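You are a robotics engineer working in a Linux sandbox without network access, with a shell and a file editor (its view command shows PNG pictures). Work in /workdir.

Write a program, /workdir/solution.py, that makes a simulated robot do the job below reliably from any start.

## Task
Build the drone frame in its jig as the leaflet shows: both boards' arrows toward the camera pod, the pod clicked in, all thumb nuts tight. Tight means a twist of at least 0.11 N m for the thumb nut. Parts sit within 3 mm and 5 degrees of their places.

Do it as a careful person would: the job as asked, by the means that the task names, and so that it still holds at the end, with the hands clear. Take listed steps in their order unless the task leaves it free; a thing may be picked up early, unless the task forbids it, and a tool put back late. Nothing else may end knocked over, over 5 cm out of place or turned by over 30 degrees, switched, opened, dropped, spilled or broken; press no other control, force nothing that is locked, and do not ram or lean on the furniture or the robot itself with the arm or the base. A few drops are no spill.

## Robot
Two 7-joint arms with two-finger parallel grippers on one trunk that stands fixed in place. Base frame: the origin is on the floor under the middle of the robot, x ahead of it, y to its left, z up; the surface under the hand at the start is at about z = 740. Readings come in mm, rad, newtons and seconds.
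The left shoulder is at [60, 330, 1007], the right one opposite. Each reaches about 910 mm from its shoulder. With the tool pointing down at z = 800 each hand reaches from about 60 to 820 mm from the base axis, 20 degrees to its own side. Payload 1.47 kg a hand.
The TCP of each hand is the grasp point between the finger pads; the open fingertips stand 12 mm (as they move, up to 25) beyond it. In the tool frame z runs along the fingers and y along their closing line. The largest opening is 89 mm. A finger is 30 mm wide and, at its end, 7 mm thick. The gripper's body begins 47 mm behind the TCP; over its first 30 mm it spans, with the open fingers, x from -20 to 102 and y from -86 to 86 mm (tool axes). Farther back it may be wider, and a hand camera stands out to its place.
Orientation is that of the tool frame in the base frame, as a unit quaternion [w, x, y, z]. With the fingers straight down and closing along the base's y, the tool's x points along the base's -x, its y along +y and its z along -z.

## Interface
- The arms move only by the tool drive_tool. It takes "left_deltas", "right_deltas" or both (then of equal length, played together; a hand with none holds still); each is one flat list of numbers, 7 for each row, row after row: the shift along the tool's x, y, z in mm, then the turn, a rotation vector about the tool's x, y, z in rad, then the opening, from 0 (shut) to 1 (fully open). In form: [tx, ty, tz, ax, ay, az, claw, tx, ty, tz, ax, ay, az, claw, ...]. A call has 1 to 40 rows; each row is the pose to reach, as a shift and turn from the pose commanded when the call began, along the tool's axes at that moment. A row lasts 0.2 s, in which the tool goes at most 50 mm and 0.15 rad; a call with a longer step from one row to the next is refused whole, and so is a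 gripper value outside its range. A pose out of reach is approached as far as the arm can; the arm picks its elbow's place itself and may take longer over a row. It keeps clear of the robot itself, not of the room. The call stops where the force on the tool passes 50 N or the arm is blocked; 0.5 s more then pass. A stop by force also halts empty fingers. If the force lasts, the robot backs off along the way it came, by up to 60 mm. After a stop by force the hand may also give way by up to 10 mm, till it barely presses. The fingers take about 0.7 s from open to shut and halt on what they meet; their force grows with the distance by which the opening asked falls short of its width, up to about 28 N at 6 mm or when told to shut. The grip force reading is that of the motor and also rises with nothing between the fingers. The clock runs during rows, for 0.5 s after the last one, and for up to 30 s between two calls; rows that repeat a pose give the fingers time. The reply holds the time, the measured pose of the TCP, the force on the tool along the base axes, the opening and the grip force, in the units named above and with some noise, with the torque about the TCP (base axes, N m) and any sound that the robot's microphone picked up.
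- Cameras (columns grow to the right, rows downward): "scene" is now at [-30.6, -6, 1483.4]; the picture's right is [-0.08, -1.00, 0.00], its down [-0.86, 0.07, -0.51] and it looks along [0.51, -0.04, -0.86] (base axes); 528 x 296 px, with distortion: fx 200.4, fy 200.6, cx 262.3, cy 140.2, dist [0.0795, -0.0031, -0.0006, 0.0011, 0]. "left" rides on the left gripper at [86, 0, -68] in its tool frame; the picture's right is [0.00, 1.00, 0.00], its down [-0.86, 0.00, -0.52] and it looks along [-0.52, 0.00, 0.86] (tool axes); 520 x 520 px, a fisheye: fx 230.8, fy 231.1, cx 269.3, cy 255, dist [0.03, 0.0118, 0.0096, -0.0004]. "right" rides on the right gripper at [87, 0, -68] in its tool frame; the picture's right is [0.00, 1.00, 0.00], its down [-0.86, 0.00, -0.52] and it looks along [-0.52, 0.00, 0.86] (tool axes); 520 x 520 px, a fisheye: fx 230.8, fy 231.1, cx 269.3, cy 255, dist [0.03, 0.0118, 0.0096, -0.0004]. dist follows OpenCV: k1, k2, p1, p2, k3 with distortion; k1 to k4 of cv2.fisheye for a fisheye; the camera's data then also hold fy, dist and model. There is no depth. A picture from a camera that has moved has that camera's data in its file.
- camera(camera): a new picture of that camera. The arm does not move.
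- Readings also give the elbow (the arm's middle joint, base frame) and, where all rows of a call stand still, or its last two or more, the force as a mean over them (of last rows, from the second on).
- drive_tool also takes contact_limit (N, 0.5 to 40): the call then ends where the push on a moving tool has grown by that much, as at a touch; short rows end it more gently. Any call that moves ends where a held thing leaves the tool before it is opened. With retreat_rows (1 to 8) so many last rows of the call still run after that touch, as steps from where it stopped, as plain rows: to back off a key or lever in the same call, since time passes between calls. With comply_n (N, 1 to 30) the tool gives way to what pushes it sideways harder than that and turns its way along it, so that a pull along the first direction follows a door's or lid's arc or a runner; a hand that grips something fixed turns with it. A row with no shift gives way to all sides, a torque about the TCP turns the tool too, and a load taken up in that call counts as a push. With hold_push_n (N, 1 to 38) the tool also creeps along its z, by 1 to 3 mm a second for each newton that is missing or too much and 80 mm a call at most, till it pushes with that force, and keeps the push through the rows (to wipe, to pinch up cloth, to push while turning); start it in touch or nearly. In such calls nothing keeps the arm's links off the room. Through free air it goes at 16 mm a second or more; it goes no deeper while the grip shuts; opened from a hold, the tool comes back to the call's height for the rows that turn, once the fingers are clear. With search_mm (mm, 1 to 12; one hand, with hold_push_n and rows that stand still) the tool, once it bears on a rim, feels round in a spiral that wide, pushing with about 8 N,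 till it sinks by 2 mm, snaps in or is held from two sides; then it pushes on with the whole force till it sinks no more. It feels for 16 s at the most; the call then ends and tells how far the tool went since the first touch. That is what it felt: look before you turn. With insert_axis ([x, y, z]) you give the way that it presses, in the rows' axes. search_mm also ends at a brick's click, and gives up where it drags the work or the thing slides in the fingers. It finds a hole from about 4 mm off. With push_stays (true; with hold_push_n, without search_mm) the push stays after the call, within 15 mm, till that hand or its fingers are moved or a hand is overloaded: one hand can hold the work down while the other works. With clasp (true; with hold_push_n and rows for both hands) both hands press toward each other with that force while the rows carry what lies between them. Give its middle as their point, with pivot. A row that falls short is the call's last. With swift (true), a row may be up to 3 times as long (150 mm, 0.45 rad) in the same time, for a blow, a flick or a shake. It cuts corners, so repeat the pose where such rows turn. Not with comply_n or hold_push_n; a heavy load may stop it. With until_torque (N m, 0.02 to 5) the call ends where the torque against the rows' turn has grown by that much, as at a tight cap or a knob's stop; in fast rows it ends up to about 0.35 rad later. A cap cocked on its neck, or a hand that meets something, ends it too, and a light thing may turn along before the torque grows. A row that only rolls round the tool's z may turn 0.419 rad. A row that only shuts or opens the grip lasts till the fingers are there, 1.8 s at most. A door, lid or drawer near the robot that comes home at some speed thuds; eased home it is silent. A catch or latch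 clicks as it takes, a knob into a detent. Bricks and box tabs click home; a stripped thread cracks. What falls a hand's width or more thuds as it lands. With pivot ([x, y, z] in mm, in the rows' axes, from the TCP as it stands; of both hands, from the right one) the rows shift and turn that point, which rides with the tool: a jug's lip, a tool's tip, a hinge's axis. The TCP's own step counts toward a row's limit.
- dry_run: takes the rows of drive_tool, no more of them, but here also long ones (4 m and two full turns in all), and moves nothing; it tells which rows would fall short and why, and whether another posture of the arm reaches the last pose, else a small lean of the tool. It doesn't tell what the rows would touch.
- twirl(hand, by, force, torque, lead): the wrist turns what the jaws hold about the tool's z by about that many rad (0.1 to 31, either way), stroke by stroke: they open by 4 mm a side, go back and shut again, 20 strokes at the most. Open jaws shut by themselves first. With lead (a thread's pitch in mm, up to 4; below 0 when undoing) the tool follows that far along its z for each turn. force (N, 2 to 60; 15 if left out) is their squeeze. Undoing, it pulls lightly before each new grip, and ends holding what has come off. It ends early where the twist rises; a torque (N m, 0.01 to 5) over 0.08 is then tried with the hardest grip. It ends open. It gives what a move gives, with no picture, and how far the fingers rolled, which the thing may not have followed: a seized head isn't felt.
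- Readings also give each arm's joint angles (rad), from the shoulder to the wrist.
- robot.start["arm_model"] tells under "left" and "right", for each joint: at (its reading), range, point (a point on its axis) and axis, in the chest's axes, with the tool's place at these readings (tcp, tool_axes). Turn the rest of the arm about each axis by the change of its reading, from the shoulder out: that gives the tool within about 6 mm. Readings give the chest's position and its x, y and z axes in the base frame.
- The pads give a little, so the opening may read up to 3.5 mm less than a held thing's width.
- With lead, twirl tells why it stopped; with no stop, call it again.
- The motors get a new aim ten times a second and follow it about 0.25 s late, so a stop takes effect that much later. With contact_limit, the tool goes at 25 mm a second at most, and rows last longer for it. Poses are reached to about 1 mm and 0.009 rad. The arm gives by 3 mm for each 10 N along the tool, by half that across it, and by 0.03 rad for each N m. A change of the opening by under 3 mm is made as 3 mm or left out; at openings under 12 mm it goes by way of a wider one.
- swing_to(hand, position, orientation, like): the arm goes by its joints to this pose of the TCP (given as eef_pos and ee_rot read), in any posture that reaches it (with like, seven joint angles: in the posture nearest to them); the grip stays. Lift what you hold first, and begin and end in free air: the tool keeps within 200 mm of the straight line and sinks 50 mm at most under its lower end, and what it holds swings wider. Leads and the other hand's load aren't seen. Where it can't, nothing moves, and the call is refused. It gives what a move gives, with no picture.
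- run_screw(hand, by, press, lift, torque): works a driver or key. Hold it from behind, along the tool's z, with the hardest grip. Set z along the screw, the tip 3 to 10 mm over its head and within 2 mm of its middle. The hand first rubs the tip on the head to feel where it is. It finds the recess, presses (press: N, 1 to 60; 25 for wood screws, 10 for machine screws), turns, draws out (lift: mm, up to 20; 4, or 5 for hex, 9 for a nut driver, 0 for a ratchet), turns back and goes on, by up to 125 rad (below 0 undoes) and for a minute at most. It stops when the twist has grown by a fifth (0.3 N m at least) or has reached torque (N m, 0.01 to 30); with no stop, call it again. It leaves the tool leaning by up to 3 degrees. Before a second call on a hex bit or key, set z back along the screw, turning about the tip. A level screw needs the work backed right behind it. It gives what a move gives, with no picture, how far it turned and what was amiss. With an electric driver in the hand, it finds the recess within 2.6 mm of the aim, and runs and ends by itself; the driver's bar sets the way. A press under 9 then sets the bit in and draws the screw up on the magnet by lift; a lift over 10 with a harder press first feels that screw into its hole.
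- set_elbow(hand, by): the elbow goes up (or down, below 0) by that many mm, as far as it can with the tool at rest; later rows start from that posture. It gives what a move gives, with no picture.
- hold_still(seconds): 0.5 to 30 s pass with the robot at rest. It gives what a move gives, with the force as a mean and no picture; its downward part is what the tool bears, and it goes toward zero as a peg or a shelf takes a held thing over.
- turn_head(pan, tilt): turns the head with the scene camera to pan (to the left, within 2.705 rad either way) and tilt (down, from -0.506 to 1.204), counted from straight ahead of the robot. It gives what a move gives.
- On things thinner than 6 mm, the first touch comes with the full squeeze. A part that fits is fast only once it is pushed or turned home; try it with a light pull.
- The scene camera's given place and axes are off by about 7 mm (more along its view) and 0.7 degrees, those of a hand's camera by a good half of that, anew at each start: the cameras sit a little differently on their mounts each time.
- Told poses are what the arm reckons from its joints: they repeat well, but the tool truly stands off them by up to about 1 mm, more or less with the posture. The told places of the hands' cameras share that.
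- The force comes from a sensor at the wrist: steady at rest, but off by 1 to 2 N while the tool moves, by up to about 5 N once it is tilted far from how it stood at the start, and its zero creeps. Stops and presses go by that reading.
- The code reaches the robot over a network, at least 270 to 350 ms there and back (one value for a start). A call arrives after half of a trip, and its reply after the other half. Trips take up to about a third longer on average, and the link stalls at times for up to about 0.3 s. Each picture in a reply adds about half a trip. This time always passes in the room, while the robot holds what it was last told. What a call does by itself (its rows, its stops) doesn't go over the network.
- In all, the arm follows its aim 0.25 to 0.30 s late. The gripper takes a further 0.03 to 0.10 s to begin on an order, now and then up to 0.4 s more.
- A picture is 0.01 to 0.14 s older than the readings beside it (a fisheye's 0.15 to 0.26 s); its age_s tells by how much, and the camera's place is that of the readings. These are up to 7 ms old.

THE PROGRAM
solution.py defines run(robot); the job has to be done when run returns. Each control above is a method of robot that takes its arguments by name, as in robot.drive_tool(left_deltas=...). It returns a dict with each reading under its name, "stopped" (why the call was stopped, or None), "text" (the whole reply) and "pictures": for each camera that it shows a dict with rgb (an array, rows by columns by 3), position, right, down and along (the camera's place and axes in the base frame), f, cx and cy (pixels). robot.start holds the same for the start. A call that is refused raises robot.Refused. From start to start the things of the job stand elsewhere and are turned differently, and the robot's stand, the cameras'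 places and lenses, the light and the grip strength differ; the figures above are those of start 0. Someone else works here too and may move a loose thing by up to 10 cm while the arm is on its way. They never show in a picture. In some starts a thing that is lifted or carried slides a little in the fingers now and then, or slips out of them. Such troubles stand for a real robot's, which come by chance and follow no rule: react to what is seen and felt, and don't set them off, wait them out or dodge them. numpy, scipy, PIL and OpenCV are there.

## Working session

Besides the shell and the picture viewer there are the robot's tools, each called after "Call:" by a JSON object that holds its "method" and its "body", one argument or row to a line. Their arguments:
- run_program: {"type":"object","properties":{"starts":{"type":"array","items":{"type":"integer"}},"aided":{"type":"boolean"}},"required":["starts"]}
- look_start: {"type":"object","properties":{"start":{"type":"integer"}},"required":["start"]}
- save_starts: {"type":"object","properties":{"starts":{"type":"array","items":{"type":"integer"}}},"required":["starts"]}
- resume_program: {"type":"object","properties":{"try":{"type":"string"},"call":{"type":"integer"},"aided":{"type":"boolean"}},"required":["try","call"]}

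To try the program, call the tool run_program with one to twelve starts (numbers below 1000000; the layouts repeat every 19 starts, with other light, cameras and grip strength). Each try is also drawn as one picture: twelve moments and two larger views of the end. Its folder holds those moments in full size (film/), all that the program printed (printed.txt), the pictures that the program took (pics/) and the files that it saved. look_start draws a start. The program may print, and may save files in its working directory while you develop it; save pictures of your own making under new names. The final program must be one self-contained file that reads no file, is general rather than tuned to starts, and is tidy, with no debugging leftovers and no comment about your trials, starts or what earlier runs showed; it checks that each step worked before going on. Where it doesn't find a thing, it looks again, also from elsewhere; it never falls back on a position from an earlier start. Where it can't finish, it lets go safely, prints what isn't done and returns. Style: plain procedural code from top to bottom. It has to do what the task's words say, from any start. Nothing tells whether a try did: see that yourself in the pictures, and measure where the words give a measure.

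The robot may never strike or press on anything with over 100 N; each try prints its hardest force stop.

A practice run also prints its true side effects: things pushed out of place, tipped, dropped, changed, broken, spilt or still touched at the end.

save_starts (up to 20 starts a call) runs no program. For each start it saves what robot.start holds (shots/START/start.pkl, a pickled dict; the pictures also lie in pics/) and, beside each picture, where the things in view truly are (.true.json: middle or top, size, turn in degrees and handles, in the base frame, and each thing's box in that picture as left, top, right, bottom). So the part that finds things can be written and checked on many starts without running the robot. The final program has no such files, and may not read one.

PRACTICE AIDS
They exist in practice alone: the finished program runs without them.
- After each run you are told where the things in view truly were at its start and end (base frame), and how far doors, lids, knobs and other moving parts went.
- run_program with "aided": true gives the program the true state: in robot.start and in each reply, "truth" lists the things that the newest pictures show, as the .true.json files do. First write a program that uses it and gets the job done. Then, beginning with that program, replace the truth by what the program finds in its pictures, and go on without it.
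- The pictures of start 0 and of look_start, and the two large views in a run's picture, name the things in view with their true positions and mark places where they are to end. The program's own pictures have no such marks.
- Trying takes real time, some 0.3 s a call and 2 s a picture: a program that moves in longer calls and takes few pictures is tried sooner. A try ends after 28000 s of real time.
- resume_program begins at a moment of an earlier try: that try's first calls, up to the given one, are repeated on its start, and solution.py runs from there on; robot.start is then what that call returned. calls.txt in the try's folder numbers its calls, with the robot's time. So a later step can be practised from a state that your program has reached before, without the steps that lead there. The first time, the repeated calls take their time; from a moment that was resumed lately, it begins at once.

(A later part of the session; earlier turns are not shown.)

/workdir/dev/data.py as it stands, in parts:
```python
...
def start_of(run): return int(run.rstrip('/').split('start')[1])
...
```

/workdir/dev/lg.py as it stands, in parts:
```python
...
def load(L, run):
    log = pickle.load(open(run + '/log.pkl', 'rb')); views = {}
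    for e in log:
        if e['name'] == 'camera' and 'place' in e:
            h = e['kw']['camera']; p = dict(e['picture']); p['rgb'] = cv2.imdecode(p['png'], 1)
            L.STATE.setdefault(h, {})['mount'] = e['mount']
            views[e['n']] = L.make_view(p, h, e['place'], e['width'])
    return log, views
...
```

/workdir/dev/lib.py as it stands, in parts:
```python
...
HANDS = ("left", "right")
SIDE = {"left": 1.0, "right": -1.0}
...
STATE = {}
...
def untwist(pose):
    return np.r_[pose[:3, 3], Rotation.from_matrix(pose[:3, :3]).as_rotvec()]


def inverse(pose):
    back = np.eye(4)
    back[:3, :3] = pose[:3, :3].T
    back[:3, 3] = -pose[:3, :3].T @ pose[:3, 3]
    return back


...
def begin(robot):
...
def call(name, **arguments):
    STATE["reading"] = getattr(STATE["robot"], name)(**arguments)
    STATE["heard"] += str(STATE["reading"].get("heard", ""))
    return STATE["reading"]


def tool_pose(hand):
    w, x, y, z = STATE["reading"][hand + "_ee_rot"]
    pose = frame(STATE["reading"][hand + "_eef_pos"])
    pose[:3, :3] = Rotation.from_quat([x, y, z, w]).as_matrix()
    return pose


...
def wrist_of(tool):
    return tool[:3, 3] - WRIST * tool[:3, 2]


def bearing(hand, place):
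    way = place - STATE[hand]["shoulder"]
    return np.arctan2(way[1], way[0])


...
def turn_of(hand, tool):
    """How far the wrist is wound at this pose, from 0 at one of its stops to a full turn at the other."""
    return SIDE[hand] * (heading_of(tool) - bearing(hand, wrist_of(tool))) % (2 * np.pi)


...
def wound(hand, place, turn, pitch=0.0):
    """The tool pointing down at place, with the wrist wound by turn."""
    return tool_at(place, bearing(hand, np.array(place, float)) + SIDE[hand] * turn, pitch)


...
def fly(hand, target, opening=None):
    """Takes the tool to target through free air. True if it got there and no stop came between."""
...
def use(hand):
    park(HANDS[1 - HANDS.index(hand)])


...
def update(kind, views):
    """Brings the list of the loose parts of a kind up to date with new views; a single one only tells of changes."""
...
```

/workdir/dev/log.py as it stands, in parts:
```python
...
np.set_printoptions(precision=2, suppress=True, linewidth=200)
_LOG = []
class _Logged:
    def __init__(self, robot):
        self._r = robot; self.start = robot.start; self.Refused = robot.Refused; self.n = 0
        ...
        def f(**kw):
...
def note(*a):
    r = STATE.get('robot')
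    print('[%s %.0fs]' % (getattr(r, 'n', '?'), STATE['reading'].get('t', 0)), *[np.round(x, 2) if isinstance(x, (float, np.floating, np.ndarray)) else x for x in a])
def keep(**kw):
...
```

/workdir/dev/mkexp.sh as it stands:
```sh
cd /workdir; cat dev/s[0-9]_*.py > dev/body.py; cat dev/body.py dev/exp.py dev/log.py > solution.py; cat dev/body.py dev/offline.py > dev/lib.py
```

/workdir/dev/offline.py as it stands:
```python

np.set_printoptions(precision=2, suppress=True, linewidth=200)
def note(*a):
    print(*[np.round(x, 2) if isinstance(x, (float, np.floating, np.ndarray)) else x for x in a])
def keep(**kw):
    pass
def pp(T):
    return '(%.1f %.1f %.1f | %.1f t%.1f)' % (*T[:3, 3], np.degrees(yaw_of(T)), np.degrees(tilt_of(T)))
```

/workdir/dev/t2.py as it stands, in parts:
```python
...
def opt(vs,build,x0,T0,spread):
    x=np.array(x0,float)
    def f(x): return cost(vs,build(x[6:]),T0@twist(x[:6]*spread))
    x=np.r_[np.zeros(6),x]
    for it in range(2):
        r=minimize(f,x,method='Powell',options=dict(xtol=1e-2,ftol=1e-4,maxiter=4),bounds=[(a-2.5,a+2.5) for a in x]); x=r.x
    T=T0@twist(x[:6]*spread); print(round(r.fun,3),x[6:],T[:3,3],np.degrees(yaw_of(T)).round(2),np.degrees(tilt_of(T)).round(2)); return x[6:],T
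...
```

Call:
{"method": "run_program", "body": {
  "starts": [38,39,43,48]
}}

```text
start 38: the program ran to its end; ended at 161 s after 75 calls; force stops 0; side effects: kf arm3 is still touched; picture: runs/017_start38/film.png
truly, at the start (base frame, mm): motor arm middle [459.0, 372.0, 772.0], turned 0.0 degrees; motor arm middle [459.0, 314.0, 772.0], turned 0.0 degrees; motor arm middle [586.0, 238.0, 759.0], turned -73.0 degrees; motor arm middle [459.0, 198.0, 772.0], turned 0.0 degrees; middle plate middle [318.0, 215.0, 755.0], turned -90.0 degrees; top plate middle [318.0, 332.0, 756.0], turned -90.0 degrees; speed controller middle [318.0, -210.0, 757.0], turned -90.0 degrees; flight controller middle [318.0, -292.0, 757.0], turned -90.0 degrees; spacer middle [554.0, -316.0, 754.0], turned -164.0 degrees; spacer middle [508.0, -143.0, 754.0], turned -92.0 degrees; spacer middle [587.0, -167.0, 754.0], turned -20.0 degrees; spacer middle [607.0, -214.0, 754.0], turned -113.0 degrees; thumb nut middle [255.0, -242.0, 745.0], turned -139.0 degrees; thumb nut middle [405.0, -145.0, 745.0], turned -20.0 degrees; thumb nut middle [420.0, -277.0, 751.0], turned 47.0 degrees; thumb nut middle [406.0, -342.0, 751.0], turned -34.0 degrees
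truly, at the end (base frame, mm): motor arm middle [459.0, 372.0, 772.0], turned 0.0 degrees; motor arm middle [459.0, 314.0, 772.0], turned 0.0 degrees; motor arm middle [369.0, 57.0, 773.0], turned 136.0 degrees; motor arm middle [459.0, 198.0, 772.0], turned 0.0 degrees; middle plate middle [318.0, 215.0, 755.0], turned -90.0 degrees; top plate middle [318.0, 332.0, 756.0], turned -90.0 degrees; speed controller middle [318.0, -210.0, 757.0], turned -90.0 degrees; flight controller middle [318.0, -292.0, 757.0], turned -90.0 degrees; spacer middle [554.0, -316.0, 754.0], turned -164.0 degrees; spacer middle [587.0, -167.0, 754.0], turned -20.0 degrees; spacer middle [607.0, -214.0, 754.0], turned -113.0 degrees; thumb nut middle [255.0, -242.0, 745.0], turned -139.0 degrees; thumb nut middle [405.0, -145.0, 745.0], turned -20.0 degrees; thumb nut middle [420.0, -277.0, 751.0], turned 47.0 degrees; thumb nut middle [406.0, -342.0, 751.0], turned -34.0 degrees; camera pod middle [386.0, -219.0, 766.0], turned 113.0 degrees
[16 26s] calibrate right [5.74 0.8  1.18] [-5.36  5.18  0.08] (429.4 0.3 752.6 | 89.8 t0.0) 1.0 603
[28 42s] survey right {'speed co': ['(318.0 -210.0 754.0 | 89.9 t0.0)'], 'flight c': ['(317.8 -291.7 754.0 | 90.0 t0.0)'], 'camera p': ['(385.9 -218.2 745.3 | -67.4 t0.0)'], 'spacer': ['(607.1 -212.6 738.3 | -0.0 t0.0)', '(508.1 -142.3 741.1 | -0.0 t0.0)', '(586.5 -165.0 738.3 | -0.0 t0.0)', '(553.8 -315.9 740.5 | 0.0 t0.0)'], 'thumb nu': ['(419.9 -276.7 746.0 | -0.0 t0.0)', '(405.1 -144.3 740.7 | -0.0 t0.0)', '(405.6 -341.6 745.9 | -0.0 t0.0)', '(254.5 -240.9 740.3 | -0.0 t0.0)']}
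[44 80s] calibrate left [ 1.26  1.84 -1.3 ] [-7.39 -0.98 -0.64] (429.9 0.3 752.6 | 89.9 t0.0) 0.99 607
[56 96s] survey left {'motor ar': ['(398.3 198.2 752.9 | -0.0 t0.0)', '(398.3 372.5 753.1 | -0.0 t0.0)', '(567.9 296.3 734.3 | -72.7 t4.3)', '(398.5 314.4 752.7 | 0.1 t0.0)'], 'middle p': ['(317.9 215.0 753.1 | 0.0 t0.0)'], 'speed co': ['(318.0 -210.0 754.0 | 89.9 t0.0)'], 'flight c': ['(317.8 -291.7 754.0 | 90.0 t0.0)'], 'camera p': ['(385.9 -218.2 745.3 | -67.4 t0.0)'], 'spacer': ['(607.1 -212.6 738.3 | -0.0 t0.0)', '(508.1 -142.3 741.1 | -0.0 t0.0)', '(586.5 -165.0 738.3 | -0.0 t0.0)', '(553.8 -315.9 740.5 | 0.0 t0.0)'], 'top plat': ['(318.2 351.5 753.0 | 89.8 t0.0)'], 'thumb nu': ['(419.9 -276.7 746.0 | -0.0 t0.0)', '(405.1 -144.3 740.7 | -0.0 t0.0)', '(405.6 -341.6 745.9 | -0.0 t0.0)', '(254.5 -240.9 740.3 | -0.0 t0.0)']}
[59 115s] take motor arm left (567.9 296.3 734.3 | -72.7 t4.3) x 72 yaw 0 lean -6 cost 4.79 
[62 120s]   seen (568.3 296.5 739.0 | -73.0 t0.0) 0.81 231 0.81
[65 126s]   shut 13.6 [ 0.5  0.4 -0.2] tips 2.14
[69 134s]   frame (429.8 0.4 752.5 | 89.9 t0.0) [-0.03 -0.09  0.01] (np.float64(0.8255813953488372), 86) (np.float64(0.9126760563380282), 355)
[69 134s]   in hand [ 0.01  0.1  -1.59 -0.43  1.64  0.11] 0.81 g 27.9
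[72 138s]   in hand [-0.15  0.1   0.99  0.07  1.5  -0.11] 0.85 g 27.9
[74 144s]   down [ 0.53 -0.53  3.18] [-0.9  1.2  6.7] 
[75 161s]   search [-1.97 -2.33  3.58] [0.3 2.3 5.8] None
Not done: a motor arm would not go on
real 281 s, began 09:03:09

start 39: the program ran to its end; ended at 185 s after 96 calls; force stops 0; side effects: kf arm3 is still touched; picture: runs/017_start39/film.png
truly, at the start (base frame, mm): motor arm middle [564.0, 275.0, 772.0], turned -4.0 degrees; motor arm middle [560.0, 217.0, 772.0], turned -4.0 degrees; motor arm middle [556.0, 159.0, 772.0], turned -4.0 degrees; motor arm middle [568.0, 74.0, 772.0], turned 21.0 degrees; middle plate middle [412.0, 128.0, 755.0], turned -94.0 degrees; top plate middle [420.0, 244.0, 756.0], turned -94.0 degrees; speed controller middle [418.0, -310.0, 757.0], turned -90.0 degrees; flight controller middle [418.0, -392.0, 757.0], turned -90.0 degrees; spacer middle [638.0, -248.0, 754.0], turned 132.0 degrees; spacer middle [656.0, -452.0, 754.0], turned -8.0 degrees; spacer middle [574.0, -304.0, 759.0], turned 97.0 degrees; spacer middle [638.0, -284.0, 754.0], turned 96.0 degrees; thumb nut middle [497.0, -308.0, 751.0], turned 75.0 degrees; thumb nut middle [344.0, -487.0, 745.0], turned -84.0 degrees; thumb nut middle [521.0, -547.0, 745.0], turned 114.0 degrees; thumb nut middle [360.0, -356.0, 745.0], turned 120.0 degrees
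truly, at the end (base frame, mm): motor arm middle [564.0, 275.0, 772.0], turned -4.0 degrees; motor arm middle [560.0, 217.0, 772.0], turned -4.0 degrees; motor arm middle [479.0, -92.0, 871.0], turned -51.0 degrees; motor arm middle [588.0, -158.0, 772.0], turned -45.0 degrees; middle plate middle [412.0, 128.0, 755.0], turned -94.0 degrees; top plate middle [420.0, 245.0, 756.0], turned -94.0 degrees; speed controller middle [418.0, -310.0, 757.0], turned -90.0 degrees; flight controller middle [418.0, -392.0, 757.0], turned -90.0 degrees; spacer middle [638.0, -248.0, 754.0], turned 132.0 degrees; spacer middle [656.0, -452.0, 754.0], turned -8.0 degrees; spacer middle [574.0, -304.0, 759.0], turned 97.0 degrees; spacer middle [638.0, -284.0, 754.0], turned 96.0 degrees; thumb nut middle [497.0, -308.0, 751.0], turned 75.0 degrees; thumb nut middle [344.0, -487.0, 745.0], turned -84.0 degrees; thumb nut middle [521.0, -547.0, 745.0], turned 114.0 degrees; thumb nut middle [360.0, -356.0, 745.0], turned 120.0 degrees
[16 28s] calibrate right [ 1.98 -1.95  2.38] [-1.67  1.12 -1.04] (530.2 -100.1 752.2 | 90.0 t0.0) 1.0 606
[28 44s] survey right {'speed co': ['(418.0 -310.2 752.9 | 90.0 t0.0)'], 'flight c': ['(418.1 -392.3 752.4 | 90.0 t0.0)'], 'camera p': ['(536.9 -488.9 741.3 | -113.7 t4.2)'], 'spacer': ['(638.3 -248.1 741.1 | -0.0 t0.0)', '(574.0 -304.1 745.6 | 0.0 t0.0)', '(656.0 -451.8 740.4 | 0.0 t0.0)', '(638.1 -284.5 740.2 | 0.0 t0.0)'], 'thumb nu': ['(343.7 -487.4 738.7 | 0.0 t0.0)', '(497.2 -308.0 744.5 | -0.0 t0.0)', '(520.6 -547.5 739.0 | -0.0 t0.0)', '(359.7 -356.6 739.4 | -0.0 t0.0)']}
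[44 82s] calibrate left [-2.    4.19 -0.44] [3.33 4.57 5.51] (530.0 -99.9 752.6 | 90.1 t0.0) 1.0 592
[56 98s] survey left {'motor ar': ['(495.1 162.7 752.6 | -3.8 t0.0)', '(499.2 221.0 752.8 | -3.8 t0.0)', '(503.1 278.9 753.1 | -3.9 t0.0)', '(511.1 52.3 751.4 | 20.4 t0.0)'], 'middle p': ['(412.2 127.2 752.8 | 86.2 t0.0)'], 'speed co': ['(418.0 -310.2 752.9 | 90.0 t0.0)'], 'flight c': ['(418.1 -392.3 752.4 | 90.0 t0.0)'], 'camera p': ['(536.9 -488.9 741.3 | -113.7 t4.2)'], 'spacer': ['(638.3 -248.1 741.1 | -0.0 t0.0)', '(574.0 -304.1 745.6 | 0.0 t0.0)', '(656.0 -451.8 740.4 | 0.0 t0.0)', '(638.1 -284.5 740.2 | 0.0 t0.0)'], 'top plat': ['(421.6 263.4 753.1 | 85.9 t0.0)'], 'thumb nu': ['(343.7 -487.4 738.7 | 0.0 t0.0)', '(497.2 -308.0 744.5 | -0.0 t0.0)', '(520.6 -547.5 739.0 | -0.0 t0.0)', '(359.7 -356.6 739.4 | -0.0 t0.0)']}
[60 122s] take motor arm right (511.1 52.3 751.4 | 20.4 t0.0) x 72 yaw 180 lean 0 cost 6.49 
[63 127s]   seen (511.4 51.9 752.7 | 21.0 t0.0) 0.83 236 0.84
[66 132s]   shut 13.5 [ 0.1 -0.7  1.2] tips 1.08
[70 138s]   frame (530.0 -100.3 752.5 | 90.1 t0.0) [ 0.19  0.16 -0.16] (np.float64(0.7583333333333333), 120) (np.float64(0.5206611570247934), 121)
[70 138s]   in hand [ 0.16  0.13  0.34 -1.09  1.12 -0.05] 0.93 g 27.4
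[73 142s]   in hand [ 0.07  0.08 -0.16 -0.63 -0.01  0.09] 0.93 g 27.9
[75 148s]   down [ 0.3  -0.06  0.66] [-0.7 -0.2  1.2] 
[79 152s]   seated [ 1.08  0.67  2.09  0.25  0.13 -0.07] (np.float64(0.8125), 240)
[83 163s] take motor arm left (495.1 162.7 752.6 | -3.8 t0.0) x 72 yaw 180 lean 0 cost 2.77 
[86 168s]   seen (495.2 163.1 753.3 | -3.9 t0.0) 0.78 237 0.9
[89 174s]   shut 13.5 [0.1 0.  0.1] tips 0.09
Not done: a motor arm would not go on
real 288 s, began 09:03:10

start 43: the program ran to its end; ended at 373 s after 203 calls; force stops 0; side effects: kf arm2 is still touched; picture: runs/017_start43/film.png
truly, at the start (base frame, mm): motor arm middle [659.0, 322.0, 772.0], turned 0.0 degrees; motor arm middle [659.0, 264.0, 772.0], turned 0.0 degrees; motor arm middle [659.0, 206.0, 772.0], turned 0.0 degrees; motor arm middle [772.0, 112.0, 767.0], turned 27.0 degrees; middle plate middle [518.0, 165.0, 755.0], turned -90.0 degrees; top plate middle [518.0, 282.0, 756.0], turned -90.0 degrees; speed controller middle [524.0, -248.0, 757.0], turned -88.0 degrees; flight controller middle [526.0, -330.0, 757.0], turned -88.0 degrees; spacer middle [681.0, -230.0, 759.0], turned -74.0 degrees; spacer middle [684.0, -330.0, 759.0], turned -110.0 degrees; spacer middle [802.0, -355.0, 754.0], turned -83.0 degrees; thumb nut middle [590.0, -431.0, 745.0], turned -61.0 degrees; thumb nut middle [570.0, -216.0, 751.0], turned -136.0 degrees; thumb nut middle [522.0, -432.0, 745.0], turned 154.0 degrees; thumb nut middle [705.0, -435.0, 745.0], turned -93.0 degrees; camera pod middle [605.0, -335.0, 766.0], turned 82.0 degrees
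truly, at the end (base frame, mm): motor arm middle [573.0, 9.0, 772.0], turned 135.0 degrees; motor arm middle [579.0, -42.0, 867.0], turned -56.0 degrees; motor arm middle [690.0, -107.0, 772.0], turned -44.0 degrees; motor arm middle [690.0, 10.0, 772.0], turned 45.0 degrees; middle plate middle [518.0, 165.0, 755.0], turned -90.0 degrees; top plate middle [518.0, 282.0, 756.0], turned -90.0 degrees; speed controller middle [524.0, -248.0, 757.0], turned -88.0 degrees; flight controller middle [526.0, -330.0, 757.0], turned -88.0 degrees; spacer middle [681.0, -230.0, 759.0], turned -74.0 degrees; spacer middle [684.0, -330.0, 759.0], turned -110.0 degrees; spacer middle [802.0, -355.0, 754.0], turned -83.0 degrees; thumb nut middle [590.0, -431.0, 745.0], turned -61.0 degrees; thumb nut middle [522.0, -432.0, 745.0], turned 154.0 degrees; thumb nut middle [705.0, -435.0, 745.0], turned -93.0 degrees; camera pod middle [605.0, -335.0, 766.0], turned 82.0 degrees; bottom plate middle [631.0, -36.0, 776.0], turned -90.0 degrees
 0.82 244 0.95
[110 214s]   shut 28.3 [0.  0.1 0.3] tips 8.99
[114 220s]   frame (629.9 -49.7 752.0 | 90.2 t0.0) [ 0.83 -1.28  0.58] (np.float64(1.0), 36) (np.float64(0.9007633587786259), 262)
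[114 220s]   in hand [ 0.    0.35 -0.21 -0.59 -1.66  0.32] 0.57 g 27.7
[117 225s]   in hand [-0.22  0.31  0.64 -0.27 -0.09 -0.17] 0.8 g 27.8
[119 229s]   down [ 0.88 -0.1   0.1 ] [ 0.1  0.3 -0.1] 
[125 242s] take motor arm right (443.7 -63.3 739.5 | 75.5 t0.0) x 72 yaw 0 lean 0 cost 2.7 
[128 247s]   seen (445.3 -62.9 739.1 | 75.7 t0.0) 0.88 234 0.92
[131 253s]   shut 13.5 [-0.3 -0.1  0.7] tips 1.17
[135 260s]   frame (629.9 -50.4 752.1 | 90.1 t0.0) [ 0.98 -1.37  0.22] (np.float64(0.5425531914893617), 94) (np.float64(0.9102167182662538), 323)
[135 260s]   in hand [-0.4  -0.05 -0.11  0.66  0.5   0.08] 0.87 g 27.9
[138 264s]   in hand [-0.2   0.04  0.31 -0.28  0.65 -0.04] 0.9 g 27.9
[140 270s]   down [ 0.35 -0.23  0.94] [ 0.  -0.4  1.7] 
[144 274s]   seated [ 0.17 -0.38 -0.65 -0.02  0.04  0.22] (np.float64(0.7950819672131147), 244)
[148 285s] take motor arm left (597.7 321.5 752.4 | 0.2 t0.0) x 113.43 yaw 180 lean 0 cost 8.06 rest
[151 291s]   seen (598.9 321.4 753.8 | 0.1 t0.0) 0.83 227 0.98
[154 296s]   shut 28.9 [0.  0.2 0.1] tips 8.64
[158 303s]   frame (630.2 -50.1 752.1 | 90.2 t0.0) [ 0.9  -1.93  0.8 ] (np.float64(0.5789473684210527), 76) (np.float64(0.8065476190476191), 336)
[158 303s]   in hand [ 0.1  -0.    0.99 -0.15 -0.8   0.25] 0.87 g 28.1
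[161 307s]   in hand [ 0.12  0.02  0.04 -0.19 -0.08  0.09] 0.84 g 28.2
[163 311s]   down [ 0.16 -0.37  0.64] [0.1 0.  0.5] 
[168 319s] take motor arm left (474.9 -109.7 739.6 | 105.6 t0.0) x 72 yaw 0 lean 0 cost 2.28 
[171 324s]   seen (475.2 -111.2 739.4 | 105.5 t0.0) 0.87 230 0.89
[174 330s]   shut 13.5 [0.4 0.2 0.6] tips 1.54
[178 336s]   frame (629.7 -50.5 752.3 | 90.2 t0.0) [ 1.31 -1.7   0.28] (np.float64(0.4895833333333333), 96) (np.float64(0.9065155807365439), 353)
[178 336s]   in hand [-0.61  0.11  0.45 -0.33  1.48 -0.13] 0.9 g 28.6
[181 339s]   in hand [-0.08  0.03  0.39 -0.78  0.22  0.01] 0.9 g 27.6
[183 345s]   down [ 0.5  -0.48  0.78] [-0.5  0.3  1.4] 
[187 349s]   seated [-0.5  -0.47 -0.97 -0.06  0.12 -0.03] (np.float64(0.8237704918032787), 244)
[190 354s] take motor arm left (597.8 263.3 752.2 | 0.3 t0.0) x 72 yaw 180 lean 0 cost 3.57 
[193 358s]   seen (598.6 263.5 753.2 | 0.2 t0.0) 0.77 235 0.95
[196 364s]   shut 13.5 [0.2 0.3 0.1] tips 0.44
Not done: a motor arm would not go on
real 584 s, began 09:03:10

start 48: the program ran to its end; ended at 475 s after 266 calls; force stops 0; side effects: kf pod is still touched; picture: runs/017_start48/film.png
truly, at the start (base frame, mm): motor arm middle [805.0, 447.0, 759.0], turned 79.0 degrees; motor arm middle [685.0, 431.0, 772.0], turned 5.0 degrees; motor arm middle [691.0, 373.0, 772.0], turned 5.0 degrees; motor arm middle [774.0, 313.0, 772.0], turned -159.0 degrees; middle plate middle [553.0, 319.0, 755.0], turned -85.0 degrees; top plate middle [543.0, 435.0, 756.0], turned -85.0 degrees; speed controller middle [518.0, -110.0, 757.0], turned -90.0 degrees; flight controller middle [518.0, -192.0, 757.0], turned -90.0 degrees; spacer middle [753.0, -200.0, 754.0], turned -147.0 degrees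; spacer middle [667.0, -215.0, 759.0], turned -68.0 degrees; spacer middle [756.0, -62.0, 754.0], turned 73.0 degrees; thumb nut middle [520.0, -281.0, 745.0], turned 82.0 degrees; thumb nut middle [607.0, -143.0, 751.0], turned 93.0 degrees; thumb nut middle [450.0, -42.0, 745.0], turned -87.0 degrees; thumb nut middle [614.0, -91.0, 751.0], turned 137.0 degrees; camera pod middle [445.0, -228.0, 762.0], turned 20.0 degrees
truly, at the end (base frame, mm): motor arm middle [688.0, 159.0, 772.0], turned 46.0 degrees; motor arm middle [571.0, 158.0, 772.0], turned 136.0 degrees; motor arm middle [689.0, 42.0, 772.0], turned -45.0 degrees; motor arm middle [573.0, 42.0, 772.0], turned -135.0 degrees; middle plate middle [631.0, 100.0, 761.0], turned -180.0 degrees; top plate middle [543.0, 435.0, 756.0], turned -85.0 degrees; speed controller middle [631.0, 99.0, 766.0], turned -90.0 degrees; flight controller middle [630.0, 100.0, 774.0], turned -90.0 degrees; spacer middle [753.0, -200.0, 754.0], turned -147.0 degrees; spacer middle [771.0, -104.0, 754.0], turned -8.0 degrees; spacer middle [667.0, -215.0, 759.0], turned -68.0 degrees; spacer middle [756.0, -62.0, 754.0], turned 73.0 degrees; thumb nut middle [520.0, -281.0, 745.0], turned 82.0 degrees; thumb nut middle [607.0, -143.0, 751.0], turned 93.0 degrees; thumb nut middle [450.0, -42.0, 745.0], turned -87.0 degrees; camera pod middle [630.0, 174.0, 775.0], turned -90.0 degrees
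9.1 753.6 | -174.7 t0.0) 0.74 284 0.91
[190 341s]   shut 56.0 [0.2 0.6 0.1] tips -3.83
[194 348s]   frame (629.0 100.1 752.1 | 90.0 t0.0) [ 2.16  0.46 -0.01] (np.float64(0.5168539325842697), 89) (np.float64(0.36716417910447763), 335)
[194 348s]   in hand [-0.8   0.09  0.28 -0.06  0.03  0.62] 0.83 g 27.2
[197 351s]   in hand [-0.03 -0.02  0.02  0.01 -0.11  0.05] 0.9 g 27.2
[199 357s]   down [ 0.51 -0.28  0.59] [0.7 0.8 1.4] 
[203 361s]   seated [ 0.14 -0.08 -0.07 -0.    0.46  0.07] (np.float64(0.7711267605633803), 284)
[206 365s] take speed controller left (517.9 -110.2 753.7 | 90.0 t0.0) x 0 yaw 0 lean 0 cost 9.52 
[209 370s]   seen (517.5 -109.3 753.5 | 90.0 t0.0) 0.89 203 0.86
[212 376s]   shut 41.3 [-0.1  0.2  0.1] tips -4.77
[216 382s]   frame (628.8 100.5 752.0 | 89.9 t0.0) [1.9 0.5 0. ] (np.float64(0.39622641509433965), 106) (np.float64(0.36716417910447763), 335)
[216 382s]   in hand [-0.25 -0.08 -0.41  0.07  0.37 -0.23] 0.86 g 27.9
[219 385s]   in hand [-0.06 -0.    0.02  0.04 -0.13 -0.09] 0.81 g 27.9
[221 389s]   down [ 0.03 -0.18  0.23] [ 0.1 -0.1  0.5] 
[225 394s]   seated [-0.59 -0.33  1.13  0.07 -0.08 -0.81] (np.float64(0.624390243902439), 205)
[228 398s] take flight controller left (518.0 -191.6 753.8 | 90.0 t0.0) x 0 yaw 90 lean -6 cost 6.34 
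[231 405s]   seen (517.5 -191.1 753.6 | 89.7 t0.0) 0.83 179 0.95
[234 411s]   shut 38.1 [0.2 0.3 0.2] tips -4.71
[238 417s]   frame (629.2 100.6 752.0 | 90.0 t0.0) [ 1.16  1.13 -0.25] (np.float64(0.47115384615384615), 104) (np.float64(0.8022922636103151), 349)
[238 417s]   in hand [ 0.32  0.02 -0.21  0.09 -0.3   0.06] 0.83 g 27.8
[241 420s]   in hand [ 0.17 -0.01 -0.17  0.09  0.01  0.05] 0.87 g 27.7
[243 424s]   down [ 0.21 -0.07 -0.64] [0.3 0.4 0. ] 
[247 428s]   seated [ 0.42 -0.09  1.72  0.04  0.02  0.01] (np.float64(0.7486033519553073), 179)
[250 433s] take camera pod left (446.4 -227.3 742.1 | -159.6 t0.0) x -3 yaw 0 lean 0 cost 0.01 
[253 438s]   seen (446.2 -226.9 743.3 | -160.4 t0.0) 0.68 138 0.74
[256 443s]   shut 32.9 [ 0.2  0.1 -0.1] tips 12.69
[260 450s]   frame (628.9 100.8 752.0 | 90.0 t0.0) [ 1.32  0.78 -0.24] (np.float64(0.3977272727272727), 88) (np.float64(0.5759312320916905), 349)
[260 450s]   in hand [-0.11  0.2   1.26 -0.03  1.07  0.37] 0.8 g 28.0
[263 454s]   in hand [-0.26  0.22  0.35  0.02  0.75  0.15] 0.78 g 27.9
[265 458s]   pod 5.77 [-2.5 -0.2  8.6] 
[266 475s]   pod search [ 0.48 -2.41  0.87] [0.7 2.9 5.5]  None
Not done: a camera pod would not go on
real 829 s, began 09:03:10
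```

```bash
cd /workdir/dev; cat > lgp.py <<'EOF'
import pickle, sys, numpy as np
np.set_printoptions(precision=1, suppress=True, linewidth=220)
log=pickle.load(open('/workdir/runs/'+sys.argv[1]+'/log.pkl','rb')); a,b=int(sys.argv[2]),int(sys.argv[3])
h='left'
for e in log:
    if e['name']=='keep' or not a<=e.get('n',a)<=b: continue
    if 'refused' in e: print('REFUSED',e['name'],e['refused'][:200]); continue
    kw=e['kw']; r=e['reply']
    for k in ('left','right'):
        if k+'_deltas' in kw or kw.get('hand')==k or kw.get('camera')==k: h=k
    if e['name'] in ('hold_still','camera') and len(sys.argv)<5: continue
    rows=np.reshape(kw.get(h+'_deltas',np.zeros(7)),(-1,7))
    print(e['n'],'%.0fs'%r['t'],h[0],'/'.join(x for x in e['stack'][1:5] if x not in('drive',)),len(rows),{k:(v if not isinstance(v,list) else '') for k,v in kw.items() if 'deltas' not in k} or '',np.array(r[h+'_eef_pos']),'F',np.array(r[h+'_contact_force']),'Mz',r[h+'_ft_torque'][2],'w',r[h+'_gripper_width'],'g',r[h+'_grip_force'],'J',np.array(r[h+'_joint angles']),r.get('heard') or '',(r['stopped'] or '')[:110])
EOF
python3 lgp.py 017_start39 88 97; python3 lgp.py 017_start43 196 204;  python3 lgp.py 017_start48 262 267; python3 lgp.py 017_start38 64 76
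```

```text
88 172s l go/touch_down/take 7 {'contact_limit': 6} [567.3 158.1 778.2] F [0.1 0.  0. ] Mz 0.0 w 25.7 g 0.1 J [ 2.5 -0.9 -2.   1.9 -1.   1.   0.9]  
89 174s l go/take/mount_one 1  [567.3 158.2 778.3] F [0.1 0.  0.1] Mz 0.0 w 13.5 g 28.1 J [ 2.5 -0.9 -2.   1.9 -1.   1.   0.9]  
90 176s l rise/take/mount_one 5  [567.  157.6 865.4] F [ 0.   0.  -0.5] Mz 0.0 w 13.5 g 27.7 J [ 2.4 -0.8 -1.8  1.9 -0.9  1.2  0.8]  
91 179s l <genexpr>/fly/put 14  [ 485.  -101.3  865.8] F [ 0.   0.1 -0.4] Mz -0.01 w 13.5 g 27.9 J [ 3.1 -1.3 -1.6  1.5 -1.3  1.5  0.5]  
92 181s l <genexpr>/fly/put 7  [ 485.1 -101.2  865.7] F [ 0.   0.  -0.4] Mz -0.01 w 13.5 g 28.1 J [ 3.1 -1.3 -1.6  1.5 -1.3  1.5  0.5]  
93 182s l go/swing/fly 2  [ 485.5 -100.4  878. ] F [ 0.   0.2 -0.4] Mz 0.0 w 13.5 g 28.1 J [ 3.1 -1.2 -1.6  1.5 -1.2  1.6  0.5]  
REFUSED swing_to it found no way there; nothing moved
94 184s l <genexpr>/fly/put 7  [ 485.4 -100.4  876.6] F [ 0.   0.  -0.3] Mz -0.01 w 13.5 g 28.2 J [ 3.1 -1.2 -1.6  1.5 -1.2  1.6  0.5]  
95 185s l <genexpr>/fly/put 7  [ 485.4 -100.4  876.7] F [-0.1  0.1 -0.5] Mz 0.0 w 13.5 g 28.0 J [ 3.1 -1.2 -1.6  1.5 -1.2  1.6  0.5]  
196 364s l go/take/mount_one 1  [671.3 263.7 778.5] F [0.2 0.3 0.1] Mz -0.02 w 13.5 g 28.0 J [ 2.5 -1.1 -2.1  1.5 -1.   1.2  0.6]  
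197 366s l rise/take/mount_one 5  [670.4 263.4 863.4] F [ 0.   0.3 -0.9] Mz -0.01 w 13.5 g 28.0 J [ 2.5 -1.  -2.   1.5 -0.9  1.3  0.6]  
198 368s l <genexpr>/fly/put 14  [584.  -52.1 864.5] F [ 0.   0.2 -0.4] Mz -0.01 w 13.5 g 28.0 J [ 3.1 -1.3 -1.6  1.2 -1.3  1.6  0.2]  
199 369s l <genexpr>/fly/put 7  [584.  -52.3 864.4] F [-0.1  0.4 -0.3] Mz 0.0 w 13.5 g 28.2 J [ 3.1 -1.3 -1.6  1.2 -1.3  1.6  0.2]  
200 370s l go/swing/fly 2  [584.8 -50.5 875. ] F [ 0.1  0.4 -0.4] Mz -0.01 w 13.5 g 28.1 J [ 3.1 -1.3 -1.6  1.2 -1.3  1.6  0.2]  
REFUSED swing_to it found no way there; nothing moved
201 372s l <genexpr>/fly/put 7  [584.9 -50.8 873.8] F [ 0.2  0.3 -0.5] Mz 0.0 w 13.5 g 28.0 J [ 3.1 -1.3 -1.6  1.2 -1.3  1.6  0.2]  
202 373s l <genexpr>/fly/put 7  [585.  -51.8 873.6] F [ 0.1  0.3 -0.4] Mz 0.0 w 13.5 g 28.1 J [ 3.1 -1.3 -1.6  1.2 -1.3  1.6  0.2]  
264 455s l go/put/mount_one 1  [629.2 171.9 802.7] F [ 0.2  0.1 -0.3] Mz 0.0 w 32.9 g 27.6 J [ 0.5  0.6 -0.2  1.7  0.1  0.9 -1.4]  
265 458s l go/touch_down/put 7 {'contact_limit': 25} [629.5 171.1 793. ] F [-2.5 -0.2  8.6] Mz 0.01 w 32.9 g 27.9 J [ 0.5  0.6 -0.2  1.7  0.1  0.8 -1.4]  
266 475s l press_down/put/mount_one 4 {'hold_push_n': 25, 'insert_axis': '', 'search_mm': 3} [629.3 169.2 793.1] F [0.7 2.9 5.5] Mz -0.02 w 32.9 g 27.9 J [ 0.5  0.6 -0.2  1.7  0.1  0.8 -1.3]  
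64 124s l go/touch_down/take 7 {'contact_limit': 6} [590.3 225.2 766.9] F [ 0.3  0.5 -0.1] Mz 0.01 w 25.6 g 0.0 J [ 0.6  0.6 -0.4  1.9  0.2  0.8  2. ]  
65 126s l go/take/mount_one 1  [590.4 225.1 767.3] F [ 0.5  0.4 -0.2] Mz 0.01 w 13.6 g 27.7 J [ 0.6  0.6 -0.4  1.9  0.2  0.8  2. ]  
66 128s l rise/take/mount_one 6  [590.6 225.3 865.5] F [ 0.5  0.3 -1.2] Mz 0.01 w 13.6 g 27.9 J [ 0.7  0.4 -0.5  1.8  0.1  1.   2. ]  
67 133s l <genexpr>/fly/put 21  [362.   68.9 864.9] F [ 0.2  0.4 -0.8] Mz 0.0 w 13.6 g 28.2 J [ 0.9 -0.1 -0.2  2.5 -0.   0.6 -0.1]  
70 137s l <genexpr>/fly/put 3  [362.4  68.5 836.1] F [ 0.   0.2 -0.5] Mz 0.01 w 13.6 g 28.0 J [ 0.9 -0.1 -0.2  2.5 -0.   0.6 -0.1]  
73 140s l go/put/mount_one 1  [362.3  67.  837.1] F [ 0.   0.2 -0.7] Mz 0.0 w 13.6 g 28.2 J [ 0.9 -0.  -0.2  2.5 -0.   0.6 -0.1]  
74 144s l go/touch_down/put 16 {'contact_limit': 10} [363.4  67.2 783.4] F [-0.9  1.2  6.7] Mz 0.0 w 13.6 g 27.7 J [ 0.9  0.1 -0.2  2.5  0.   0.4 -0.1]  
75 161s l press_down/put/mount_one 4 {'hold_push_n': 8, 'insert_axis': '', 'search_mm': 3} [360.9  65.4 783.8] F [0.3 2.3 5.8] Mz -0.06 w 13.6 g 28.1 J [ 0.8  0.1 -0.1  2.5  0.1  0.4 -0.1]  
```

```bash
cd /workdir/dev; cat > t18.py <<'EOF'
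import pickle, numpy as np, data, glob
np.set_printoptions(precision=2, suppress=True, linewidth=220)
s=pickle.load(open('/workdir/shots/0/start.pkl','rb'))
for k,v in s['arm_model']['left'].items(): print(k,np.array(v).tolist())
for lay in range(19):
    s=pickle.load(open(f'/workdir/shots/{lay}/start.pkl','rb'))
    run=[r for r in data.RUNS if data.start_of(r)%19==lay][0]
    log=pickle.load(open(run+'/log.pkl','rb')); r=[e['reply'] for e in log if 'reply' in e][-1]
    print(lay,*[np.array(x) for h in ('left','right') for x in (np.round(s[h+'_eef_pos']).astype(int),s[h+'_joint angles'][:5],r[h+'_joint angles'][:3])])
EOF
python3 t18.py
```

```text
at [0.84404, -0.16441, -0.33999, 2.04396, -0.05655, 1.25367, -2.61555]
range [[-3.05433, 3.05433], [-2.02458, 2.05949], [-3.05433, 3.05433], [-0.05236, 3.15905], [-3.05433, 3.05433], [-1.65806, 3.10669], [-3.05433, 3.05433]]
point [[60.0, 330.0, 0.0], [60.0, 330.0, 0.0], [28.1, 365.8, 289.1], [73.7, 341.0, 297.2], [378.2, 169.3, 263.7], [378.2, 169.3, 263.7], [443.8, 131.1, 166.7]]
axis [[0.0, 0.0, -1.0], [0.7473, 0.6645, 0.0], [0.1088, -0.1223, -0.9865], [0.4858, 0.8724, -0.0546], [-0.8215, 0.4771, 0.3122], [0.5019, 0.8649, -0.0009], [0.0008, 0.0006, 1.0]]
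slides [False, False, False, False, False, False, False]
tcp [443.7, 131.0, 16.9]
tool_axes [[-1.0, -0.0002, 0.0008], [-0.0002, 1.0, -0.0006], [-0.0008, -0.0006, -1.0]]
0 [ 444  131 1024] [ 0.84 -0.16 -0.34  2.04 -0.06] [ 0.5  -0.52 -0.85] [ 559 -336 1020] [ 1.85 -0.62 -1.51  1.77 -0.63] [ 0.37 -0.46 -0.75]
1 [ 388   52 1080] [ 0.63 -0.17  0.07  1.9   0.01] [ 0.38 -0.47 -0.76] [ 362 -288 1081] [ 1.24 -0.87 -0.67  2.21 -0.5 ] [ 1.2   1.02 -2.05]
2 [449 112 988] [ 0.47 -0.09  0.04  2.08  0.  ] [ 1.9   0.43 -2.46] [ 494 -419  996] [-1.07 -0.16  0.82  2.08  0.13] [-2.62  0.53  2.27]
3 [ 378  102 1094] [ 0.75 -0.29 -0.11  1.98 -0.03] [ 0.72 -0.69 -1.  ] [ 407 -220 1071] [ 1.36 -0.61 -0.77  2.1  -0.42] [ 0.12 -0.38 -0.54]
4 [ 366  140 1082] [ 1.07 -0.44 -0.4   2.1  -0.17] [ 0.73 -0.69 -1.01] [ 430 -172 1063] [ 1.47 -0.45 -0.86  2.03 -0.34] [ 1.26  0.93 -2.06]
5 [ 459   55 1014] [ 0.52  0.03  0.09  1.87 -0.  ] [ 0.69 -0.65 -0.98] [ 383 -258 1076] [ 1.29 -0.76 -0.72  2.17 -0.47] [ 1.18  1.04 -2.05]
6 [ 442  138 1016] [ 0.7  -0.17 -0.22  2.08 -0.04] [ 1.45  0.71 -2.13] [ 368 -135 1094] [ 1.03 -0.42 -0.36  2.05 -0.14] [ 1.24  0.95 -2.06]
7 [ 444  132 1030] [ 0.88 -0.17 -0.37  2.03 -0.06] [ 0.45 -0.5  -0.81] [ 423 -188 1042] [ 1.44 -0.52 -0.86  2.12 -0.39] [ 1.35  0.83 -2.09]
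8 [ 356  163 1089] [ 1.07 -0.52 -0.41  2.13 -0.2 ] [ 1.48  0.69 -2.15] [ 423 -189 1065] [ 1.43 -0.51 -0.83  2.06 -0.37] [ 1.28  0.92 -2.06]
9 [444 132 998] [ 0.71 -0.15 -0.22  2.11 -0.04] [ 1.89  0.44 -2.45] [ 377 -268 1091] [ 1.28 -0.78 -0.69  2.14 -0.47] [ 1.22  1.   -2.06]
10 [ 335  621 1095] [-0.97 -0.26  0.13  1.94  0.04] [-2.26  0.86  2.07] [ 428 -177 1051] [ 1.46 -0.47 -0.86  2.07 -0.36] [ 1.25  0.95 -2.06]
11 [ 429  174 1058] [ 0.69 -0.28 -0.25  2.05 -0.07] [ 1.24  0.96 -2.05] [ 478 -238 1014] [ 1.58 -0.5  -1.14  2.06 -0.47] [ 1.23  0.99 -2.06]
12 [ 418  199 1048] [ 0.67 -0.35 -0.27  2.14 -0.09] [ 0.67 -0.64 -0.97] [ 424 -186 1059] [ 1.44 -0.5  -0.84  2.07 -0.37] [ 1.35  0.83 -2.09]
13 [474 232 999] [ 1.39 -0.35 -1.03  2.12 -0.32] [ 1.71  0.52 -2.3 ] [ 444 -129  992] [ 0.73 -0.14 -0.23  2.12 -0.04] [ 1.26  0.93 -2.06]
14 [ 454   90 1025] [ 0.5  -0.06  0.04  1.94  0.  ] [ 0.66 -0.64 -0.96] [ 401 -233 1040] [ 1.33 -0.68 -0.79  2.22 -0.46] [ 1.42  0.74 -2.11]
15 [ 390   46 1079] [ 0.57 -0.15  0.13  1.88  0.02] [ 0.71 -0.67 -1.  ] [ 439 -356 1076] [-1.04 -0.5   0.76  2.05  0.34] [-2.1   1.1   2.06]
16 [ 368  134 1094] [ 1.07 -0.41 -0.39  2.05 -0.15] [ 1.5   0.67 -2.16] [ 429 -175 1071] [ 1.46 -0.45 -0.85  2.01 -0.34] [ 1.25  0.96 -2.06]
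17 [ 456   82 1049] [ 0.49 -0.04  0.07  1.85  0.  ] [ 1.83  0.46 -2.4 ] [ 396 -239 1050] [ 1.32 -0.7  -0.77  2.2  -0.46] [ 1.24  0.97 -2.06]
18 [ 424  185 1017] [ 0.68 -0.3  -0.26  2.19 -0.08] [ 1.64  0.56 -2.25] [ 582 -321  989] [ 2.   -0.79 -1.55  1.73 -0.8 ] [ 1.21  1.01 -2.05]
```

```bash
cd /workdir/dev; python3 - <<'EOF'
s=open('log.py').read()
s=s.replace("""    print('[%s %.0fs]' % (getattr(r, 'n', '?'), STATE['reading'].get('t', 0)), *[np.round(x, 2) if isinstance(x, (float, np.floating, np.ndarray)) else x for x in a])""",
"""    def f(x):
        if isinstance(x, tuple): return '(' + ' '.join(str(f(y)) for y in x) + ')'
        return np.round(x, 2) if isinstance(x, (float, np.floating, np.ndarray)) else x
    print('[%s %.0fs]' % (getattr(r, 'n', '?'), STATE['reading'].get('t', 0)), *[f(x) for x in a], file=_NOTES, flush=True)""")
s=s.replace("_LOG = []\n","_LOG = []\n_NOTES = open('notes.txt', 'w')\n")
open('log.py','w').write(s)
EOF
cat > exp.py <<'EOF'


def sw(hand, over):
    x, y, z, w = Rotation.from_matrix(over[:3, :3]).as_quat()
    like = [-SIDE[hand] * bearing(hand, wrist_of(over)), 0.2, 0.0, 2.0, 0.0, 0.9, turn_of(hand, over) - np.pi]
    j0 = np.array(STATE['reading'][hand + '_joint angles']); t0 = STATE['reading']['t']
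    try:
        call("swing_to", hand=hand, position=over[:3, 3].tolist(), orientation=[w, x, y, z], like=[float(v) for v in like])
    except STATE["robot"].Refused as e:
        note('refused', hand, j0, np.array(like), str(e)); return
    STATE[hand].update(aim=tool_pose(hand), samples=1)
    note('swung', hand, j0, '->', np.array(STATE['reading'][hand + '_joint angles']), 'like', np.array(like), untwist(inverse(over) @ tool_pose(hand)), STATE['reading']['t'] - t0, STATE['reading']['stopped'])
def js(hand, tag):
    note(tag, hand, np.array(STATE['reading'][hand + '_joint angles']), STATE['reading'][hand + '_elbow'])
def run(robot):
    begin(robot)
    for hand in HANDS:
        use(hand); js(hand, 'start')
        sw(hand, STATE[hand]['aim'])
        s = SIDE[hand]
        for p, t in (((620, -50 * s, 865), 2), ((650, 400 * s, 865), 3), ((330, 250 * s, 865), 3), ((400, 0, 865), 1), ((700, 300 * s, 865), 1), ((320, 400 * s, 865), 2), ((380, 0, 865), 2), ((600, -50 * s, 865), 2)):
            fly(hand, wound(hand, p, t)); js(hand, 'flown %s' % (p,))
        call('set_elbow', hand=hand, by=200); js(hand, 'elbow'); note(untwist(inverse(STATE[hand]['aim']) @ tool_pose(hand)))
        sw(hand, wound(hand, (500, 300 * s, 900), 5.0))
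        sw(hand, wound(hand, (600, 0, 900), 0.5))
        sw(hand, wound(hand, (350, 300 * s, 900), 3))
EOF
sh mkexp.sh
```

```text
(no output)
```

Call:
{"method": "run_program", "body": {
  "starts": [38,40]
}}

```text
start 38: the program ran to its end; ended at 91 s after 28 calls; force stops 0; side effects: none; picture: runs/018_start38/film.png
truly, at the start (base frame, mm): motor arm middle [459.0, 372.0, 772.0], turned 0.0 degrees; motor arm middle [459.0, 314.0, 772.0], turned 0.0 degrees; motor arm middle [586.0, 238.0, 759.0], turned -73.0 degrees; motor arm middle [459.0, 198.0, 772.0], turned 0.0 degrees; middle plate middle [318.0, 215.0, 755.0], turned -90.0 degrees; top plate middle [318.0, 332.0, 756.0], turned -90.0 degrees; speed controller middle [318.0, -210.0, 757.0], turned -90.0 degrees; flight controller middle [318.0, -292.0, 757.0], turned -90.0 degrees; spacer middle [554.0, -316.0, 754.0], turned -164.0 degrees; spacer middle [508.0, -143.0, 754.0], turned -92.0 degrees; spacer middle [587.0, -167.0, 754.0], turned -20.0 degrees; spacer middle [607.0, -214.0, 754.0], turned -113.0 degrees; thumb nut middle [255.0, -242.0, 745.0], turned -139.0 degrees; thumb nut middle [405.0, -145.0, 745.0], turned -20.0 degrees; thumb nut middle [420.0, -277.0, 751.0], turned 47.0 degrees; thumb nut middle [406.0, -342.0, 751.0], turned -34.0 degrees
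truly, at the end (base frame, mm): motor arm middle [459.0, 372.0, 772.0], turned 0.0 degrees; motor arm middle [459.0, 314.0, 772.0], turned 0.0 degrees; motor arm middle [586.0, 238.0, 759.0], turned -73.0 degrees; motor arm middle [459.0, 198.0, 772.0], turned 0.0 degrees; middle plate middle [318.0, 215.0, 755.0], turned -90.0 degrees; top plate middle [318.0, 332.0, 756.0], turned -90.0 degrees; speed controller middle [318.0, -210.0, 757.0], turned -90.0 degrees; flight controller middle [318.0, -292.0, 757.0], turned -90.0 degrees; spacer middle [554.0, -316.0, 754.0], turned -164.0 degrees; spacer middle [508.0, -143.0, 754.0], turned -92.0 degrees; spacer middle [587.0, -167.0, 754.0], turned -20.0 degrees; spacer middle [607.0, -214.0, 754.0], turned -113.0 degrees; thumb nut middle [255.0, -242.0, 745.0], turned -139.0 degrees; thumb nut middle [405.0, -145.0, 745.0], turned -20.0 degrees; thumb nut middle [420.0, -277.0, 751.0], turned 47.0 degrees; thumb nut middle [406.0, -342.0, 751.0], turned -34.0 degrees
real 100 s, began 09:21:35

start 40: the program ran to its end; ended at 93 s after 28 calls; force stops 0; side effects: none; picture: runs/018_start40/film.png
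truly, at the start (base frame, mm): motor arm middle [559.0, 326.0, 772.0], turned -9.0 degrees; motor arm middle [549.0, 269.0, 772.0], turned -9.0 degrees; motor arm middle [540.0, 212.0, 772.0], turned -9.0 degrees; motor arm middle [531.0, 155.0, 772.0], turned -9.0 degrees; middle plate middle [394.0, 194.0, 755.0], turned -99.0 degrees; top plate middle [412.0, 309.0, 756.0], turned -99.0 degrees; speed controller middle [367.0, -236.0, 757.0], turned -90.0 degrees; flight controller middle [366.0, -318.0, 757.0], turned -90.0 degrees; spacer middle [668.0, -299.0, 754.0], turned 117.0 degrees; spacer middle [581.0, -421.0, 754.0], turned 168.0 degrees; spacer middle [604.0, -389.0, 754.0], turned -113.0 degrees; spacer middle [551.0, -229.0, 759.0], turned -146.0 degrees; thumb nut middle [383.0, -428.0, 745.0], turned 177.0 degrees; thumb nut middle [292.0, -434.0, 745.0], turned -161.0 degrees; thumb nut middle [462.0, -347.0, 751.0], turned -80.0 degrees; thumb nut middle [432.0, -199.0, 751.0], turned -50.0 degrees
truly, at the end (base frame, mm): motor arm middle [559.0, 326.0, 772.0], turned -9.0 degrees; motor arm middle [549.0, 269.0, 772.0], turned -9.0 degrees; motor arm middle [540.0, 212.0, 772.0], turned -9.0 degrees; motor arm middle [531.0, 155.0, 772.0], turned -9.0 degrees; middle plate middle [394.0, 194.0, 755.0], turned -99.0 degrees; top plate middle [412.0, 309.0, 756.0], turned -99.0 degrees; speed controller middle [367.0, -236.0, 757.0], turned -90.0 degrees; flight controller middle [366.0, -318.0, 757.0], turned -90.0 degrees; spacer middle [668.0, -299.0, 754.0], turned 117.0 degrees; spacer middle [581.0, -421.0, 754.0], turned 168.0 degrees; spacer middle [604.0, -389.0, 754.0], turned -113.0 degrees; spacer middle [551.0, -229.0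, 759.0], turned -146.0 degrees; thumb nut middle [383.0, -428.0, 745.0], turned 177.0 degrees; thumb nut middle [292.0, -434.0, 745.0], turned -161.0 degrees; thumb nut middle [462.0, -347.0, 751.0], turned -80.0 degrees; thumb nut middle [432.0, -199.0, 751.0], turned -50.0 degrees
real 104 s, began 09:21:35
```

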